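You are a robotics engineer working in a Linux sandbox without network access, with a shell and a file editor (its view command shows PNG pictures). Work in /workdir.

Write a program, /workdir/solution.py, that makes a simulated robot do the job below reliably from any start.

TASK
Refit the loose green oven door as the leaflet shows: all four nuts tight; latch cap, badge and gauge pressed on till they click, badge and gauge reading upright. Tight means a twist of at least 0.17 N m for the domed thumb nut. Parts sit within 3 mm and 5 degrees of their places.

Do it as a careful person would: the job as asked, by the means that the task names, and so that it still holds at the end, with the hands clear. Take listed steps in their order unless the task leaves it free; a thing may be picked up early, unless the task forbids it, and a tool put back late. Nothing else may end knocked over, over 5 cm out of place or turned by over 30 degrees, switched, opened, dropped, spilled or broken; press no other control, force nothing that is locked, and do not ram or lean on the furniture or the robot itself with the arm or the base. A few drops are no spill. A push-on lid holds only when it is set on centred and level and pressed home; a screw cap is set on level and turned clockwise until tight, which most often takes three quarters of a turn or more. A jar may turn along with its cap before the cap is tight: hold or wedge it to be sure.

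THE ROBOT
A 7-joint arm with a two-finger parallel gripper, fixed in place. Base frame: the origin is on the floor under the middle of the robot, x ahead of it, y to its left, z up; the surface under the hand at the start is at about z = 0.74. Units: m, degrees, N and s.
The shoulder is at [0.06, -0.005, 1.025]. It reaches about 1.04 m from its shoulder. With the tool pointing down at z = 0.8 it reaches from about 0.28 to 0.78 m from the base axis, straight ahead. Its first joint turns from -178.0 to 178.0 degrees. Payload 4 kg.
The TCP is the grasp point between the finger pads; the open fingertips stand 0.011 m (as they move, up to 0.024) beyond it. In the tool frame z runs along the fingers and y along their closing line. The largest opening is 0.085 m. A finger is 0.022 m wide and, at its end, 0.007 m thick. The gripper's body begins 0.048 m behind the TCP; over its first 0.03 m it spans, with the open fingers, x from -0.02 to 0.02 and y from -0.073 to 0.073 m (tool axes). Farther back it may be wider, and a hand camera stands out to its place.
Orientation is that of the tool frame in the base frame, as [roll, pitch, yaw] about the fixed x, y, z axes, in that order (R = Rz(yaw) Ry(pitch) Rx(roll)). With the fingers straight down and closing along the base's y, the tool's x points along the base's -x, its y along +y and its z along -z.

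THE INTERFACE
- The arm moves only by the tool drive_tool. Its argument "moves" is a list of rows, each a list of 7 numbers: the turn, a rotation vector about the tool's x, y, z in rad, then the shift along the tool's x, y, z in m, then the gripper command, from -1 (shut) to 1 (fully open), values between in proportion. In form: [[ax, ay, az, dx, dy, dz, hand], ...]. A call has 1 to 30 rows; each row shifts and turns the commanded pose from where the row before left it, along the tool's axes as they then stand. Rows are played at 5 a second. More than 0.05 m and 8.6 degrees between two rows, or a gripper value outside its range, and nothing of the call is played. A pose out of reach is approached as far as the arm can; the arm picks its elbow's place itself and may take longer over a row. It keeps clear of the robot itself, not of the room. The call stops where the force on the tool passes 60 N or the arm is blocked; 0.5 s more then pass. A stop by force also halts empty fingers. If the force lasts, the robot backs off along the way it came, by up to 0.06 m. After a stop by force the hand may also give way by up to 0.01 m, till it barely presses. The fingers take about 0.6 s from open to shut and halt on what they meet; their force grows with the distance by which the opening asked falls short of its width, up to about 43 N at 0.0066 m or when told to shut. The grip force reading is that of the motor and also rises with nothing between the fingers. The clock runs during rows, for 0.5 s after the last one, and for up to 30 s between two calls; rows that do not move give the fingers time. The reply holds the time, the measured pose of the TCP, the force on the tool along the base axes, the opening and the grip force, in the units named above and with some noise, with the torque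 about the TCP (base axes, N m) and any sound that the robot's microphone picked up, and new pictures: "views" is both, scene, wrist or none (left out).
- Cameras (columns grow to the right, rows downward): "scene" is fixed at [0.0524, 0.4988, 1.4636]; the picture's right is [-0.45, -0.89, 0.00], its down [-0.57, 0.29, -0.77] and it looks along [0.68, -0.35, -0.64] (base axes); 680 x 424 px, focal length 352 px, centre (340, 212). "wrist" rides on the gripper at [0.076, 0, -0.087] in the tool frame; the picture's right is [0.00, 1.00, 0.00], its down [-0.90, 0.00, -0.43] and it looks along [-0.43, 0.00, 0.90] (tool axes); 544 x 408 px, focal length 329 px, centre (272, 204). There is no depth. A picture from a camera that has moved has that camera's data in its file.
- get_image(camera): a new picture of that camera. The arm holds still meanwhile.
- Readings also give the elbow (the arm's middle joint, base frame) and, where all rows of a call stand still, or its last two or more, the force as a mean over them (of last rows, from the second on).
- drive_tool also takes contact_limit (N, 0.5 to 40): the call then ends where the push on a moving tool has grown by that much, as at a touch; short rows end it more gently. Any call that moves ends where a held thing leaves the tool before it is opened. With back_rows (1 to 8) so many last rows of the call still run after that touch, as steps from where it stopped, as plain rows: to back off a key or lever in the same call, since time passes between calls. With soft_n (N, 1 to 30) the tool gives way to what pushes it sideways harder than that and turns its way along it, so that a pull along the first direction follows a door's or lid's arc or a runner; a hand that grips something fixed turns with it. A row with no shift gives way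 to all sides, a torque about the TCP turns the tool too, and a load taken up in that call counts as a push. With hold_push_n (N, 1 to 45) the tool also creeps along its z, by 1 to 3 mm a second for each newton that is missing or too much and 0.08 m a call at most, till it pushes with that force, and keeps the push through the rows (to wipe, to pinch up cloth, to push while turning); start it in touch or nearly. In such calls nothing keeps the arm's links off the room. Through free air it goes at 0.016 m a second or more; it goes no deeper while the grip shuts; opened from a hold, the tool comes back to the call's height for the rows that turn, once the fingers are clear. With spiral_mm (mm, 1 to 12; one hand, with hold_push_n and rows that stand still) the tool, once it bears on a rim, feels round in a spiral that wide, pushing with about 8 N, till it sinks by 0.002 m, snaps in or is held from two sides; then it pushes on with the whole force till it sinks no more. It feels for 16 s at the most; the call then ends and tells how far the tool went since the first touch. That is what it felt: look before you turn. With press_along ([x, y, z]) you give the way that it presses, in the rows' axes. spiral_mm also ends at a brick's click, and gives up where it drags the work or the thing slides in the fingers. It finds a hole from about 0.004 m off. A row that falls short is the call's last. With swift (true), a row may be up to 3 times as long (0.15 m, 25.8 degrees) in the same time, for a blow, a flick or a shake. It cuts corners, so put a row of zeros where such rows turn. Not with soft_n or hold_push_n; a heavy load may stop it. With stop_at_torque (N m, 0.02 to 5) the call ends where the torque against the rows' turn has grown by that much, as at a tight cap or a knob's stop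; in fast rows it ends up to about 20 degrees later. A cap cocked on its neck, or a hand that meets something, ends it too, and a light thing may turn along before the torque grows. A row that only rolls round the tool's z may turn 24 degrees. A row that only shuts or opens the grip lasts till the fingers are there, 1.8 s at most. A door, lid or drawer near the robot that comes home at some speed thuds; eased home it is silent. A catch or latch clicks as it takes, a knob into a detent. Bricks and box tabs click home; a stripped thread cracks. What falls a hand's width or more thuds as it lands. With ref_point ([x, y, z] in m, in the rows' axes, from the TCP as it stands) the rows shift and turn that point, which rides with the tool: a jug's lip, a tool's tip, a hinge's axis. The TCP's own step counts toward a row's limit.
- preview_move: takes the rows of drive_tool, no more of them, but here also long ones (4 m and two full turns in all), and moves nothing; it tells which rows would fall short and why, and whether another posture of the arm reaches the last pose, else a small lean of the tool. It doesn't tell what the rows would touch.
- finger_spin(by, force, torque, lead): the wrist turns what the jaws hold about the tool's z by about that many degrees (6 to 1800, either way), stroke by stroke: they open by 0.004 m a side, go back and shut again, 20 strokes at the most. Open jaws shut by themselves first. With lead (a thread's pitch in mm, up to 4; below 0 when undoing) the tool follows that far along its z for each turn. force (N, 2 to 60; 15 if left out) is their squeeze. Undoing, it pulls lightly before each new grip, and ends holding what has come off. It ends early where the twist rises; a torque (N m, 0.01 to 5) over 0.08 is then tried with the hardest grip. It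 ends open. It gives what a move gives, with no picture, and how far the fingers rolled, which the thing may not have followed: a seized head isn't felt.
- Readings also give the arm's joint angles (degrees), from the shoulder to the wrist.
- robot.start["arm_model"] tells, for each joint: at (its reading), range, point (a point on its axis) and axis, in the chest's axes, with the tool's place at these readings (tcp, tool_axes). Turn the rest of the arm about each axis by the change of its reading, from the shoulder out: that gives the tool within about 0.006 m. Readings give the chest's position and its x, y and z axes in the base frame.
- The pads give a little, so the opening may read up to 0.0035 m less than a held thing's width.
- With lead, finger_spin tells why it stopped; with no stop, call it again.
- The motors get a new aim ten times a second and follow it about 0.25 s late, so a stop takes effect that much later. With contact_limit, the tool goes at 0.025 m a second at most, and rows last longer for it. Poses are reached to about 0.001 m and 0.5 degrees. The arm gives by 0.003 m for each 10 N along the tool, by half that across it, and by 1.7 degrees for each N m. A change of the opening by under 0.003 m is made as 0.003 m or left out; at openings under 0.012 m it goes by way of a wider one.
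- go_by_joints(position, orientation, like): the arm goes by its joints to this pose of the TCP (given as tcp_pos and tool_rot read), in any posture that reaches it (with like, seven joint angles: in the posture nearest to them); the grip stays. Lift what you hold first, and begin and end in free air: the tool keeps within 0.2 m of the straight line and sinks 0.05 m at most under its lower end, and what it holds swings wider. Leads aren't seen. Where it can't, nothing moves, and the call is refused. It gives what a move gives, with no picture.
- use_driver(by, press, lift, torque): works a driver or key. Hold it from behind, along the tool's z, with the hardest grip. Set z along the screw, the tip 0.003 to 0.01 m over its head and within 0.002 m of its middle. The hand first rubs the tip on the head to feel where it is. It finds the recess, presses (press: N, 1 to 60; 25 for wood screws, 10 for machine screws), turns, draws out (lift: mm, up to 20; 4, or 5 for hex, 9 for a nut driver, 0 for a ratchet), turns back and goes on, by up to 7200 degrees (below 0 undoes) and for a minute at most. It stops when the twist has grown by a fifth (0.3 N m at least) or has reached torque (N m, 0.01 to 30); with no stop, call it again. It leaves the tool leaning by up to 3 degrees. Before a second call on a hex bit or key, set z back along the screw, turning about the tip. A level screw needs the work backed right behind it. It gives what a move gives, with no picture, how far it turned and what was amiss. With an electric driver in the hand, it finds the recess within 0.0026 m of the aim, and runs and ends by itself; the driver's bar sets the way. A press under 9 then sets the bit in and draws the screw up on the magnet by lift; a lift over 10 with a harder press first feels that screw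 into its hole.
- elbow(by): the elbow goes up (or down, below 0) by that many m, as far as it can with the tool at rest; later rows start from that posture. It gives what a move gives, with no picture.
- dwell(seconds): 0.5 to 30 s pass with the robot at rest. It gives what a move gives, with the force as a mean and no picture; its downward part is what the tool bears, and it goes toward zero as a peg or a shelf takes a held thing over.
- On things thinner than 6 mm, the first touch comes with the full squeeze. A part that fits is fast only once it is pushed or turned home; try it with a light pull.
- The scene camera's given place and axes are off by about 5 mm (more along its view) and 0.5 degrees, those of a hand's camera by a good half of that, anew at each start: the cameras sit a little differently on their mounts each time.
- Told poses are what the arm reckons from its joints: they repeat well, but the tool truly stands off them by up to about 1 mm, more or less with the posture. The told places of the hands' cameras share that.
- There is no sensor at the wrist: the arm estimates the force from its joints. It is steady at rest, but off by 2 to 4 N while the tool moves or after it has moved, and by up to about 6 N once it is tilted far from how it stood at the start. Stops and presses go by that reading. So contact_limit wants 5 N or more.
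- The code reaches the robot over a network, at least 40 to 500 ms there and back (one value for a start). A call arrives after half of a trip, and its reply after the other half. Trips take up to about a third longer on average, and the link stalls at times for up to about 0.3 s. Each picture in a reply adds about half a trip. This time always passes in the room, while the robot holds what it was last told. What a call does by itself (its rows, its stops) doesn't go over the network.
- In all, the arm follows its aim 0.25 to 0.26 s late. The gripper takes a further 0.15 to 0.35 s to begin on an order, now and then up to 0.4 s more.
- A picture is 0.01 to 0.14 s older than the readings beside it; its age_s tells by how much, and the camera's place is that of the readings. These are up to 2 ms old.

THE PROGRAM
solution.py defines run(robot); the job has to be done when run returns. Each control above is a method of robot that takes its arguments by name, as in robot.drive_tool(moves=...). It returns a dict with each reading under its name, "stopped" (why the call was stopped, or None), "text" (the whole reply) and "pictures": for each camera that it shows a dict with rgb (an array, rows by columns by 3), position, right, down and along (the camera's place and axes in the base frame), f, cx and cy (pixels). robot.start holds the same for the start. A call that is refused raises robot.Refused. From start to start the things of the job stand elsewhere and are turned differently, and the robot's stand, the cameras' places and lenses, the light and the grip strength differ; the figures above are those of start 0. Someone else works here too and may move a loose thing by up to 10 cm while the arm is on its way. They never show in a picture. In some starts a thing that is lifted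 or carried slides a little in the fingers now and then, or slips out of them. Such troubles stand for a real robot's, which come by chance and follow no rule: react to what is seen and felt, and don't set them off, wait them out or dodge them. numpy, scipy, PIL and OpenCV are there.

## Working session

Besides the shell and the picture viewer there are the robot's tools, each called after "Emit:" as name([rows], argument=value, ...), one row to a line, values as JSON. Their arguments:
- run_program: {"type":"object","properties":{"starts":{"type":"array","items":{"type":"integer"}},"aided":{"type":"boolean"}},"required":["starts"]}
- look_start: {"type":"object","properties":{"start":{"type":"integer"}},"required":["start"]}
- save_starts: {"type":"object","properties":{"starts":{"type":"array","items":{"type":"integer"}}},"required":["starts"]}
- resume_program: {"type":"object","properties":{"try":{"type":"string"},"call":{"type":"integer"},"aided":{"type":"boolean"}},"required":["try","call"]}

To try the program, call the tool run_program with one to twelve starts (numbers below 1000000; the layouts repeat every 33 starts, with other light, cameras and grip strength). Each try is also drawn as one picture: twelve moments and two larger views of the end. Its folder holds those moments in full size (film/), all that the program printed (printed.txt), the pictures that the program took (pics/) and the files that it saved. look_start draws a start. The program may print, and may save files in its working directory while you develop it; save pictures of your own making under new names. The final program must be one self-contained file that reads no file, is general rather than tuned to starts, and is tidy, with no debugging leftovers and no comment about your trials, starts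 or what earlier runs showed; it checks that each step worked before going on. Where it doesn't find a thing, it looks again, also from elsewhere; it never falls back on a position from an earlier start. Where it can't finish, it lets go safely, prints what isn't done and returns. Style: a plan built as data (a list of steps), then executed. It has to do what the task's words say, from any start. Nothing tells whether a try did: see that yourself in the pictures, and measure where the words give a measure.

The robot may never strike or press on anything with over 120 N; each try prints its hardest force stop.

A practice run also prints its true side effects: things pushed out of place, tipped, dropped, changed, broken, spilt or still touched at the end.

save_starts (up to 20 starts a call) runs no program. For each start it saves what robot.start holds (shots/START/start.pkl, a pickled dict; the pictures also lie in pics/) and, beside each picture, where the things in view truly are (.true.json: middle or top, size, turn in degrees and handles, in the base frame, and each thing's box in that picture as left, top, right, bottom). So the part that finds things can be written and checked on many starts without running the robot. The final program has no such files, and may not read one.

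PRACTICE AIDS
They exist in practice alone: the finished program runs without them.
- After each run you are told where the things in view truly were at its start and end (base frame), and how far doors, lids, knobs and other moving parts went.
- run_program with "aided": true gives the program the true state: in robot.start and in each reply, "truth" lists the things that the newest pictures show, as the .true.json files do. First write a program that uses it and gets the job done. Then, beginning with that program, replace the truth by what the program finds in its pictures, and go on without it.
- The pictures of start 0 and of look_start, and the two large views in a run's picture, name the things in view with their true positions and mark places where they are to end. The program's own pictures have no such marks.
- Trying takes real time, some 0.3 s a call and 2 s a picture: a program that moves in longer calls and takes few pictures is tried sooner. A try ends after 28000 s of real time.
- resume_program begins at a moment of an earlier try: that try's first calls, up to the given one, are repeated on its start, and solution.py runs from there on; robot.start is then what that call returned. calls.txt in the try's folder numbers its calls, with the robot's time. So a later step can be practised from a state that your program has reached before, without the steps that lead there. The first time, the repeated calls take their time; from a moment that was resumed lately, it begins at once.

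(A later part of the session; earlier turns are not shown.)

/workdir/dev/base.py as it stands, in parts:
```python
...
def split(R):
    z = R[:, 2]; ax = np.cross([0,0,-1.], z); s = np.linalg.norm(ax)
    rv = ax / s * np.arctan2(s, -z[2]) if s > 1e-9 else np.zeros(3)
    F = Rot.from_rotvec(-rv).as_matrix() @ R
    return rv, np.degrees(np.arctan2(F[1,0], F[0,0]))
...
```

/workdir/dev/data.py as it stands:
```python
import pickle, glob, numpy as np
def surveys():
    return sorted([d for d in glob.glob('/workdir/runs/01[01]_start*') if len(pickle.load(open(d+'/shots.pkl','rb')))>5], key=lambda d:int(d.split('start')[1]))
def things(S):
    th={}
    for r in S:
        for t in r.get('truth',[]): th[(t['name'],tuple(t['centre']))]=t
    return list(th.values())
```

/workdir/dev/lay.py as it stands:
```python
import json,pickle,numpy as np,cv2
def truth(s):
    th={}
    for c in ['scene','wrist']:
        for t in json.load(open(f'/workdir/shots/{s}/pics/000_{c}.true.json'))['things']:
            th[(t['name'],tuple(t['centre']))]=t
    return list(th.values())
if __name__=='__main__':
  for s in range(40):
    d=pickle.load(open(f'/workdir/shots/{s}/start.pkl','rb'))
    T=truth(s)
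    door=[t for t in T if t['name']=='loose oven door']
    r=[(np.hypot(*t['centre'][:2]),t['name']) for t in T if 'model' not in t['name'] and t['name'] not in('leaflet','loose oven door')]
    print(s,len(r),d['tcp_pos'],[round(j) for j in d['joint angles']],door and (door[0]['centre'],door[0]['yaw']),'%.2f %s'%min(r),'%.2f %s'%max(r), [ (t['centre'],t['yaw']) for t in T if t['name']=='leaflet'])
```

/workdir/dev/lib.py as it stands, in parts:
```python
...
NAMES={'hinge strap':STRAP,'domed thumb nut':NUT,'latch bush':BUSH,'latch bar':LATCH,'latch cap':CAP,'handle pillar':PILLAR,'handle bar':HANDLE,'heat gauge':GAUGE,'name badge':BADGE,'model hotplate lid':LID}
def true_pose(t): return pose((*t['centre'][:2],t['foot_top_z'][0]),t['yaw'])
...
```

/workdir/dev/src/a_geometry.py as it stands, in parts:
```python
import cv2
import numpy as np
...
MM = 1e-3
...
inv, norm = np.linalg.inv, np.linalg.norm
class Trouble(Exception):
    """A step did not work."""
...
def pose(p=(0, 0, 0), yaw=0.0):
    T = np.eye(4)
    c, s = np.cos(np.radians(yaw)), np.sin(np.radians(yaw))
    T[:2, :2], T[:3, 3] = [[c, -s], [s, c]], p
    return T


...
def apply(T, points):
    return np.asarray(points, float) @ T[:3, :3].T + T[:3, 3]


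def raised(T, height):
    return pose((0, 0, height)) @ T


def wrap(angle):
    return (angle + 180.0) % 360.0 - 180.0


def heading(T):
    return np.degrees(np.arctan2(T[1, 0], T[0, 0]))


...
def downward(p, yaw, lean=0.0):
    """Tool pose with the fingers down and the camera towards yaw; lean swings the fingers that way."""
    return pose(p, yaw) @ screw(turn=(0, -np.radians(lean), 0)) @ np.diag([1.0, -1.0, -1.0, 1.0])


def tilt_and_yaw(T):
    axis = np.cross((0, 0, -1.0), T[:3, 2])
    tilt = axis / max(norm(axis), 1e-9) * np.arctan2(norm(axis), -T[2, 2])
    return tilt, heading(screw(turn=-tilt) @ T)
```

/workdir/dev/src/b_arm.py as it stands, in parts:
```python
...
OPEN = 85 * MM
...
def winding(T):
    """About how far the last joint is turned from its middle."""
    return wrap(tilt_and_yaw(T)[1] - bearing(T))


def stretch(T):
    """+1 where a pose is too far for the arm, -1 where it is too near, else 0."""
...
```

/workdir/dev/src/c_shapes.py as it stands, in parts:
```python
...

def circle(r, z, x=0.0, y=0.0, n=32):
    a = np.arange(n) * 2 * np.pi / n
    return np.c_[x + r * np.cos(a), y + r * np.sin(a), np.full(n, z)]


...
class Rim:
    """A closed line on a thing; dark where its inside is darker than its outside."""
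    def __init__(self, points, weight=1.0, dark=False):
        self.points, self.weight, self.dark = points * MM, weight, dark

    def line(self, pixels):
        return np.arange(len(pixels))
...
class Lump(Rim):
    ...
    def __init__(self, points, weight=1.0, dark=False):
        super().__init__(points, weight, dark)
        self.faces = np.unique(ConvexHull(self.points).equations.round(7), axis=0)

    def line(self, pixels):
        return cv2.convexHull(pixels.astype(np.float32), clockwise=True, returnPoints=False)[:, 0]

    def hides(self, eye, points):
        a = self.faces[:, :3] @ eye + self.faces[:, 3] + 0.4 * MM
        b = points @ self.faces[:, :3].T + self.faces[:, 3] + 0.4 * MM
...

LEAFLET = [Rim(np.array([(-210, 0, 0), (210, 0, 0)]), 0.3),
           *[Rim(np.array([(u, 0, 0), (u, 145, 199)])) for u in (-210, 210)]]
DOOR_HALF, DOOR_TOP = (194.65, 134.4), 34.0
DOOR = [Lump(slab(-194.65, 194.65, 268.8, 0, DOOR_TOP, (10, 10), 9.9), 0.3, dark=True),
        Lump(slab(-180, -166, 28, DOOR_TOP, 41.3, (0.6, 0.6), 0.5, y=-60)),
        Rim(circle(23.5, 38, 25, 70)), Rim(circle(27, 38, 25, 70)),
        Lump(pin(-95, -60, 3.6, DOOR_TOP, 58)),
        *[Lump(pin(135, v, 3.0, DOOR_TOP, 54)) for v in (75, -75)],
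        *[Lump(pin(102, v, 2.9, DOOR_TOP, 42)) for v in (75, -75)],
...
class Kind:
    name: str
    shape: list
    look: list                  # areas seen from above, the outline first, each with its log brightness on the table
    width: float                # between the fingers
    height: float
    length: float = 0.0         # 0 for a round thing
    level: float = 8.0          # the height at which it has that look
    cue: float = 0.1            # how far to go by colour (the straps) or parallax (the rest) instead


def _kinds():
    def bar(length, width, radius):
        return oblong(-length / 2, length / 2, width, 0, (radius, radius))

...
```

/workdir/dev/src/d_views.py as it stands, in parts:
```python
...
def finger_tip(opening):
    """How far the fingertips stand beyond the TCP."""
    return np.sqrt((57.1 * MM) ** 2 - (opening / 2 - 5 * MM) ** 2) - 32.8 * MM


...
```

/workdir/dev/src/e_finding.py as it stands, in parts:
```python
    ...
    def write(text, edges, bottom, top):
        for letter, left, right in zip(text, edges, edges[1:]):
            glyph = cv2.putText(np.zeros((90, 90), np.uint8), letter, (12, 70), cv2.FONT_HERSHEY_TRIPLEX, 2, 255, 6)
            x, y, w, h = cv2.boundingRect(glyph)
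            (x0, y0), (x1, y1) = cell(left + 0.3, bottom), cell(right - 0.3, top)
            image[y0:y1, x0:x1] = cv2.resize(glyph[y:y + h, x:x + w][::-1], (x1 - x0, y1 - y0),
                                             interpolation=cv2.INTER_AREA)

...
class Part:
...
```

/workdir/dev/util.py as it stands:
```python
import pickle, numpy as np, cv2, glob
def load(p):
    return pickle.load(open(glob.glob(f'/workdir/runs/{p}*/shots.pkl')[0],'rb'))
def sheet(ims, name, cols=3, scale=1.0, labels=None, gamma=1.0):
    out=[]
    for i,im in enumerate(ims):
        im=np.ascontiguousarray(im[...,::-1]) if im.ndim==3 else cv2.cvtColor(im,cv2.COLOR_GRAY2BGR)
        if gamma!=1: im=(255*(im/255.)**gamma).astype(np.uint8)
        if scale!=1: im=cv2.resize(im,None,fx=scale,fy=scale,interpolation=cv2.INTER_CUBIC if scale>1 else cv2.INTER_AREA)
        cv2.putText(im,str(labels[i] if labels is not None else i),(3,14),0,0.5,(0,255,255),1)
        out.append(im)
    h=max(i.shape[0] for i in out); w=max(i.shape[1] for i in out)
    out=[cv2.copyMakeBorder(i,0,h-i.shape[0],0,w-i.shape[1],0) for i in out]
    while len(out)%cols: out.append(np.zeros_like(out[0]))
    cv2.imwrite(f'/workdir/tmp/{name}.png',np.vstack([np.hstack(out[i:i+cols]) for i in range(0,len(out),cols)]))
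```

View /workdir/tmp/a.png

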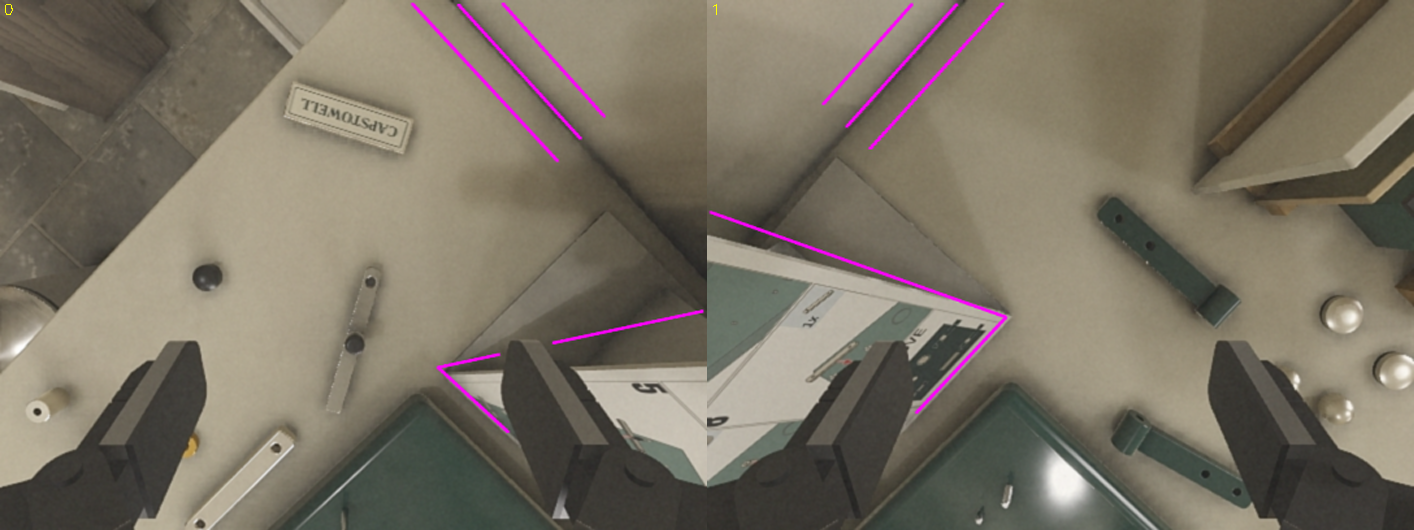

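```bash
cd /workdir/dev; python - <<'E'
s=open('src/c_shapes.py').read()
s=s.replace("*[Rim(np.array([(u, 0, 0), (u, 145, 199)])) for u in (-210, 210)]]","*[Rim(np.array([(u, 0, 0), (u, v, z)])) for u in (-210, 210) for v, z in ((100, 198), (193, 1))]]")
s=s.replace('''        self.faces = np.unique(ConvexHull(self.points).equations.round(7), axis=0)
''','''        self.faces = np.unique(ConvexHull(self.points).equations.round(7), axis=0)
        low, high = self.points.min(0), self.points.max(0)
        inside = lattice((low[0], high[0]), (low[1], high[1]), [(low[2] + high[2]) / 2] * 2, 9 * MM)
        inside = inside[(inside @ self.faces[:, :3].T + self.faces[:, 3]).max(1) < 1.5 * MM]
        self.skin = np.vstack([self.points[self.points[:, 2] > (low[2] + high[2]) / 2 - MM][::2],
                               inside * (1, 1, 0) + (0, 0, high[2])])
''')
s=s.replace('''        self.points, self.weight, self.dark = points * MM, weight, dark
''','''        self.points, self.weight, self.dark = points * MM, weight, dark
        self.skin = self.points[::4]
''')
s=s.replace('''def circle(r, z,''','''def lattice(xs, ys, zs, spacing):
    axes = [np.linspace(a, b, int(np.ceil((b - a) / spacing)) + 1) for a, b in (xs, ys, zs)]
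    return np.stack(np.meshgrid(*axes), -1).reshape(-1, 3)


def circle(r, z,''',1)
s=s.replace('''LEAFLET = [''','''def skin(shape, T):
    """Points all over the upper side of a shape."""
    return apply(T, np.vstack([piece.skin for piece in shape]))


LEAFLET = [''',1)
open('src/c_shapes.py','w').write(s)
E
cat > src/f_grips.py <<'E'
# ---------------------------------------------------------------- grips

@dataclass
class Hold:
    """A place to take a part by (mm)."""
    x: float                    # along the part
    width: float
    low: float                  # the fingertips over the part's underside
    cost: float = 0.0
    round: bool = False
    fits: bool = True           # good for fitting the part, not only for moving it


HOLDS = {
    STRAP: [Hold(-15, 22.4, 2), Hold(0, 22.4, 2, 3), Hold(-30, 22.4, 2, 6), Hold(18, 22.4, 2, 4, fits=False),
            Hold(-50, 22.4, 2, 20, fits=False)],
    LATCH: [Hold(38, 13.5, 1.5), Hold(28, 13.5, 1.5, 4), Hold(-20, 13.5, 1.5, 6, fits=False),
            Hold(4.2, 15.4, 18, 6, round=True, fits=False)],
    HANDLE: [Hold(x, 19.2, 2, abs(x) / 3, fits=abs(x) < 20) for x in (0, -15, 15, -35, 35)],
    BADGE: [Hold(x, 28, 2, abs(x) / 2, fits=abs(x) < 20) for x in (0, -8, 8, -28, 28)],
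    NUT: [Hold(0, 24.2, 2, round=True)],
    BUSH: [Hold(0, 21.4, 1.5, round=True)],
    CAP: [Hold(0, 22, 2.5, round=True)],
    PILLAR: [Hold(0, 19.4, 8, round=True)],
    GAUGE: [Hold(0, 44, 7, round=True)]}

LEAFLET_SHEET = np.vstack([lattice((-215, 215), (v, v), (2 * v + 10,) * 2, 15) for v in range(-5, 135, 6)]) * MM
SURROUNDINGS = np.vstack([lattice((478, 478), (-180, 60), (10, 80), 18), lattice((525, 525), (0, 270), (10, 205), 18),
                          lattice((-480, 480), (372, 372), (10, 430), 20)]) * MM


def clearance(tool, width, opening, points):
    """The least distance from the points to the fingers, the hand, its camera and the wrist."""
    y, tip = opening / 2 / MM, finger_tip(width) / MM
    boxes = np.array([(-11, 11, y + 7.5, tip - 38, tip), (-9, 9, y + 12, tip - 40, tip - 10),
                      (-13, 13, y + 20, tip - 50, tip - 25), (-20, 20, y + 28, -70, tip - 39),
                      (-38, 38, max(y + 31, 62), -100, -62), (0, 95, 48, -120, -72), (-50, 50, 50, -360, -95)]) * MM
    x, y, z = apply(inv(tool), points).T[..., None]
    beyond = np.array([np.maximum(boxes[:, 0] - x, x - boxes[:, 1]), abs(y) - boxes[:, 2],
                       np.maximum(boxes[:, 3] - z, z - boxes[:, 4])])
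    return (norm(beyond.clip(0), axis=0) + beyond.max(0).clip(None, 0)).min(initial=1.0)


@dataclass
class Grip:
    tool: np.ndarray
    opening: float
    hold: Hold
    fits: bool                  # the part can go from this grip straight onto its seat

    def squared(self, part):
        """The part's pose once the fingers have shut on it."""
        level = pose(self.tool[:3, 3], tilt_and_yaw(self.tool)[1])
        spot = inv(level) @ part.pose @ pose((self.hold.x * MM, 0, 0))
        yaw = heading(spot) if self.hold.round else 180 * round(heading(spot) / 180)
        return level @ pose(spot[:3, 3] * (1, 0, 1), yaw) @ pose((-self.hold.x * MM, 0, 0))


def reachable(tool):
    return not stretch(tool) and not stretch(raised(tool, 0.04)) and abs(winding(tool)) < 150


def strain(tool):
    """A cost that grows as the last joint nears its end."""
    return abs(winding(tool)) / 40 + (max(abs(winding(tool)) - 115, 0) / 6) ** 2


def plan_grip(part, seat, obstacles):
    """The best grip on a lying part: upright and square if that is in reach, and clear of the obstacles."""
    base = part.pose[2, 3]
    near = obstacles[(norm(obstacles[:, :2] - part.pose[:2, 3], axis=1) < 0.3) & (obstacles[:, 2] > base + 3 * MM)]
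    options = []
    for hold in HOLDS[part.kind]:
        spot = apply(part.pose, (hold.x * MM, 0, hold.low * MM))
        turns = [(yaw, 0) for yaw in range(0, 360, 15)] if hold.round else [
            (heading(part.pose) + end + skew, abs(skew)) for end in (0, 180) for skew in range(-50, 51, 10)]
        for (yaw, skew), lean in itertools.product(turns, [0, *range(-35, -5, 5), *range(10, 46, 5)]):
            tilt = np.radians(lean)
            tool = (downward(spot + (0, 0, 11 * MM * (abs(np.sin(tilt)) - 9 / 11 * np.sin(2 * tilt) * np.sin(tilt))), yaw, lean)
                    @ pose((9 * MM * np.sin(2 * tilt), 0, -finger_tip(hold.width * MM))))
            if not reachable(tool):
                continue
            fits, cost = hold.fits and not lean and not skew, hold.cost + abs(lean) / 2 + skew + strain(tool)
            if fits and part.kind.turns_matter:
                seated = seat @ inv(part.pose) @ tool
                fits, cost = reachable(seated), cost + min(strain(seated), 30)
            span = (hold.width + 22 * np.sin(np.radians(skew))) / np.cos(np.radians(skew))
            for margin, extra in ((18, 0), (11, 8)):
                opening = min((span + margin) * MM, OPEN)
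                options.append((cost + extra + 30 * (not fits), Grip(tool, opening, hold, fits)))
    best = np.inf, None
    for cost, grip in sorted(options, key=lambda option: option[0]):
        if cost >= best[0]:
            break
        room = clearance(grip.tool, grip.hold.width * MM, grip.opening, near) / MM
        cost += max(14 - room, 0) + 15 * max(2.5 - room, 0)
        best = min(best, (cost, grip), key=lambda option: option[0])
    if best[1] is None:
        raise Trouble(f'the {part.kind.name} is out of reach')
    return best[1]


E
sed -i 's/^import cv2$/import itertools\nfrom dataclasses import dataclass\n\nimport cv2/; /^from dataclasses import dataclass, field$/d' src/a_geometry.py
python - <<'E'
s=open('/workdir/dev/src/c_shapes.py').read()
s=s.replace('''(the rest) instead
''','''(the rest) instead

    @property
    def turns_matter(self):
        return bool(self.length) or self.name == 'gauge'
''')
open('/workdir/dev/src/c_shapes.py','w').write(s)
E
cat > t_plan.py <<'E'
from lib import *
from lay import truth
SEATS={STRAP:(154.3,-75,34),NUT:(135,75,45),BUSH:(-95,-60,34),LATCH:(-147.2,-60,42),CAP:(-95,-60,50),PILLAR:(-72,25,34),HANDLE:(-120.8,25,60),GAUGE:(25,70,34),BADGE:(25,-85,34)}
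cases=[]
for d in surveys(): cases.append((int(d.split('start')[1]),things(pickle.load(open(d+'/shots.pkl','rb')))))
for s in range(33):
    if s not in [c[0]%33 for c in cases]: cases.append((s,truth(s)))
for s,TH in cases:
    door=[true_pose(t) for t in TH if t['name']=='loose oven door']
    if not door: print(s,'no door'); continue
    door=door[0]; L=[true_pose(t)@pose((0,-.0965,0)) for t in TH if t['name']=='leaflet']
    parts=[Part(NAMES[t['name']],true_pose(t)) for t in TH if t['name'] in NAMES]; line='%d(%d):'%(s,len(parts)); t0=time.time()
    for p in parts:
        if p.kind is LID: continue
        obs=np.vstack([skin(DOOR,door),apply(door,SURROUNDINGS)]+[apply(l,LEAFLET_SHEET) for l in L]+[skin(o.kind.shape,o.pose) for o in parts if o is not p])
        try: g=plan_grip(p,door@pose(np.array(SEATS[p.kind])*MM),obs)
        except Trouble as e: line+=' !!'+str(e); continue
        room=clearance(g.tool,g.hold.width*MM,g.opening,obs[obs[:,2]>.743])/MM; tl,yaw=tilt_and_yaw(g.tool)
        lean=np.degrees(np.arcsin(g.tool[2,0])); sk=0 if g.hold.round else wrap(2*(yaw-heading(p.pose)))/2
        if not g.fits or room<6 or abs(winding(g.tool))>130: line+=' [%s x%d l%d s%d w%d r%.0f m%d%s]'%(p.kind.name.split()[-1 if p.kind not in(LATCH,HANDLE) else 0],g.hold.x,round(lean),round(sk),winding(g.tool),room,g.opening/MM-g.hold.width,'' if g.fits else ' stage')
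    print(line,'%.1fs'%(time.time()-t0))
E
python t_plan.py
```

```text
0(16): [pillar x0 l10 s0 w-5 r22 m18 stage] [latch x38 l10 s0 w-16 r30 m18 stage] [nut x0 l10 s0 w1 r23 m18 stage] 1.9s
1(16): [gauge x0 l-10 s0 w-1 r28 m18 stage] 2.1s
4(16): [strap x-15 l10 s0 w37 r62 m18 stage] [badge x0 l45 s40 w-61 r56 m45 stage] 1.7s
6(16): [strap x-15 l0 s0 w14 r3 m18] [nut x0 l0 s0 w-22 r6 m18] [badge x0 l25 s0 w77 r14 m18 stage] [gauge x0 l25 s0 w-2 r35 m18 stage] 2.0s
7(16): [strap x-15 l0 s0 w36 r2 m18] [cap x0 l-15 s0 w9 r12 m18 stage] [badge x0 l0 s0 w134 r24 m18] [gauge x0 l-10 s0 w-25 r24 m18 stage] 2.2s
9(16): [pillar x0 l30 s0 w3 r75 m18 stage] [handle x-15 l20 s0 w-17 r1 m11 stage] [bush x0 l10 s0 w0 r57 m18 stage] 2.2s
10(16): [strap x-15 l10 s20 w-64 r14 m27 stage] [bush x0 l-10 s0 w46 r15 m18 stage] [nut x0 l-10 s0 w5 r17 m18 stage] 2.2s
13(16): [strap x-15 l10 s0 w27 r23 m18 stage] [pillar x0 l10 s0 w1 r22 m18 stage] [badge x0 l35 s30 w-62 r30 m35 stage] 1.7s
15(16): [strap x-15 l0 s0 w47 r4 m11] [pillar x0 l-10 s0 w-15 r10 m18 stage] [bush x0 l-10 s0 w-22 r12 m18 stage] [cap x0 l-15 s0 w19 r4 m18 stage] 2.5s
17(16): [latch x4 l20 s0 w-17 r25 m18 stage] 2.0s
18(16): [strap x0 l0 s0 w17 r3 m18] [strap x-15 l30 s20 w-29 r21 m27 stage] [latch x4 l15 s0 w-6 r13 m18 stage] [nut x0 l10 s0 w1 r34 m18 stage] 1.7s
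22(16): [strap x-15 l20 s0 w29 r12 m18 stage] [pillar x0 l-10 s0 w-30 r14 m18 stage] [nut x0 l-15 s0 w6 r8 m18 stage] [cap x0 l10 s0 w-3 r31 m18 stage] 2.1s
25(16): [handle x0 l40 s0 w-33 r8 m18 stage] [badge x0 l40 s-10 w52 r19 m22 stage] 1.7s
32(16): [strap x0 l15 s0 w-46 r16 m18 stage] [latch x4 l0 s0 w-39 r14 m18 stage] [badge x0 l35 s-40 w60 r59 m45 stage] [cap x0 l10 s0 w-6 r48 m18 stage] 1.7s
34(16): [gauge x0 l-10 s0 w-1 r28 m18 stage] 2.2s
38(16): [pillar x0 l10 s0 w-35 r16 m18 stage] [pillar x0 l10 s0 w-39 r19 m18 stage] [nut x0 l20 s0 w-3 r41 m18 stage] [badge x8 l25 s-30 w39 r13 m35 stage] 1.8s
2(15): [pillar x0 l10 s0 w-4 r50 m18 stage] 2.2s
3 no door
8(14): [nut x0 l-10 s0 w0 r9 m18 stage] [badge x0 l10 s0 w-61 r36 m18 stage] 2.2s
11 no door
12(15): [strap x-15 l0 s0 w40 r2 m11] [strap x-15 l10 s0 w53 r73 m18 stage] [pillar x0 l10 s0 w38 r14 m18 stage] 2.1s
14(14): [handle x0 l0 s0 w-38 r3 m11] [nut x0 l-10 s0 w-12 r16 m18 stage] [cap x0 l10 s0 w-6 r27 m18 stage] 2.3s
16(14): [cap x0 l10 s0 w6 r49 m18 stage] [badge x0 l30 s0 w50 r53 m18 stage] 2.0s
19(14): [strap x-15 l0 s0 w18 r4 m11] [nut x0 l-10 s0 w-2 r25 m18 stage] [badge x0 l10 s0 w44 r70 m18 stage] 2.3s
20(11): [strap x-15 l0 s0 w21 r5 m18] [latch x38 l0 s0 w-25 r6 m18] [nut x0 l10 s0 w0 r44 m18 stage] 2.4s
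21(14): [nut x0 l-10 s0 w4 r8 m18 stage] [badge x0 l10 s0 w-41 r6 m18 stage] 2.1s
23(14): [latch x38 l10 s0 w-13 r33 m18 stage] [nut x0 l15 s0 w0 r31 m18 stage] [cap x0 l0 s0 w-46 r3 m18] [badge x0 l25 s0 w-33 r37 m18 stage] 1.9s
24(14): [latch x4 l0 s0 w92 r19 m18 stage] [nut x0 l-10 s0 w-1 r18 m18 stage] 2.3s
26(15): [handle x0 l0 s0 w-37 r4 m18] [nut x0 l-10 s0 w3 r30 m18 stage] 2.8s
27(15): [strap x18 l0 s0 w22 r16 m18 stage] [handle x0 l0 s0 w-38 r3 m18] [badge x0 l30 s0 w-37 r63 m18 stage] 1.9s
28(14): [pillar x0 l10 s0 w6 r19 m18 stage] [cap x0 l15 s0 w-53 r15 m18 stage] [badge x0 l0 s0 w39 r3 m11] 2.0s
29(14): [badge x0 l10 s0 w7 r14 m18 stage] 2.1s
30(14): [handle x35 l-10 s50 w27 r2 m54 stage] [nut x0 l-10 s0 w24 r16 m18 stage] 3.2s
31(14): [pillar x0 l-10 s0 w-15 r13 m18 stage] [nut x0 l-10 s0 w-6 r6 m18 stage] [badge x-8 l0 s0 w-13 r1 m11] 2.9s
```

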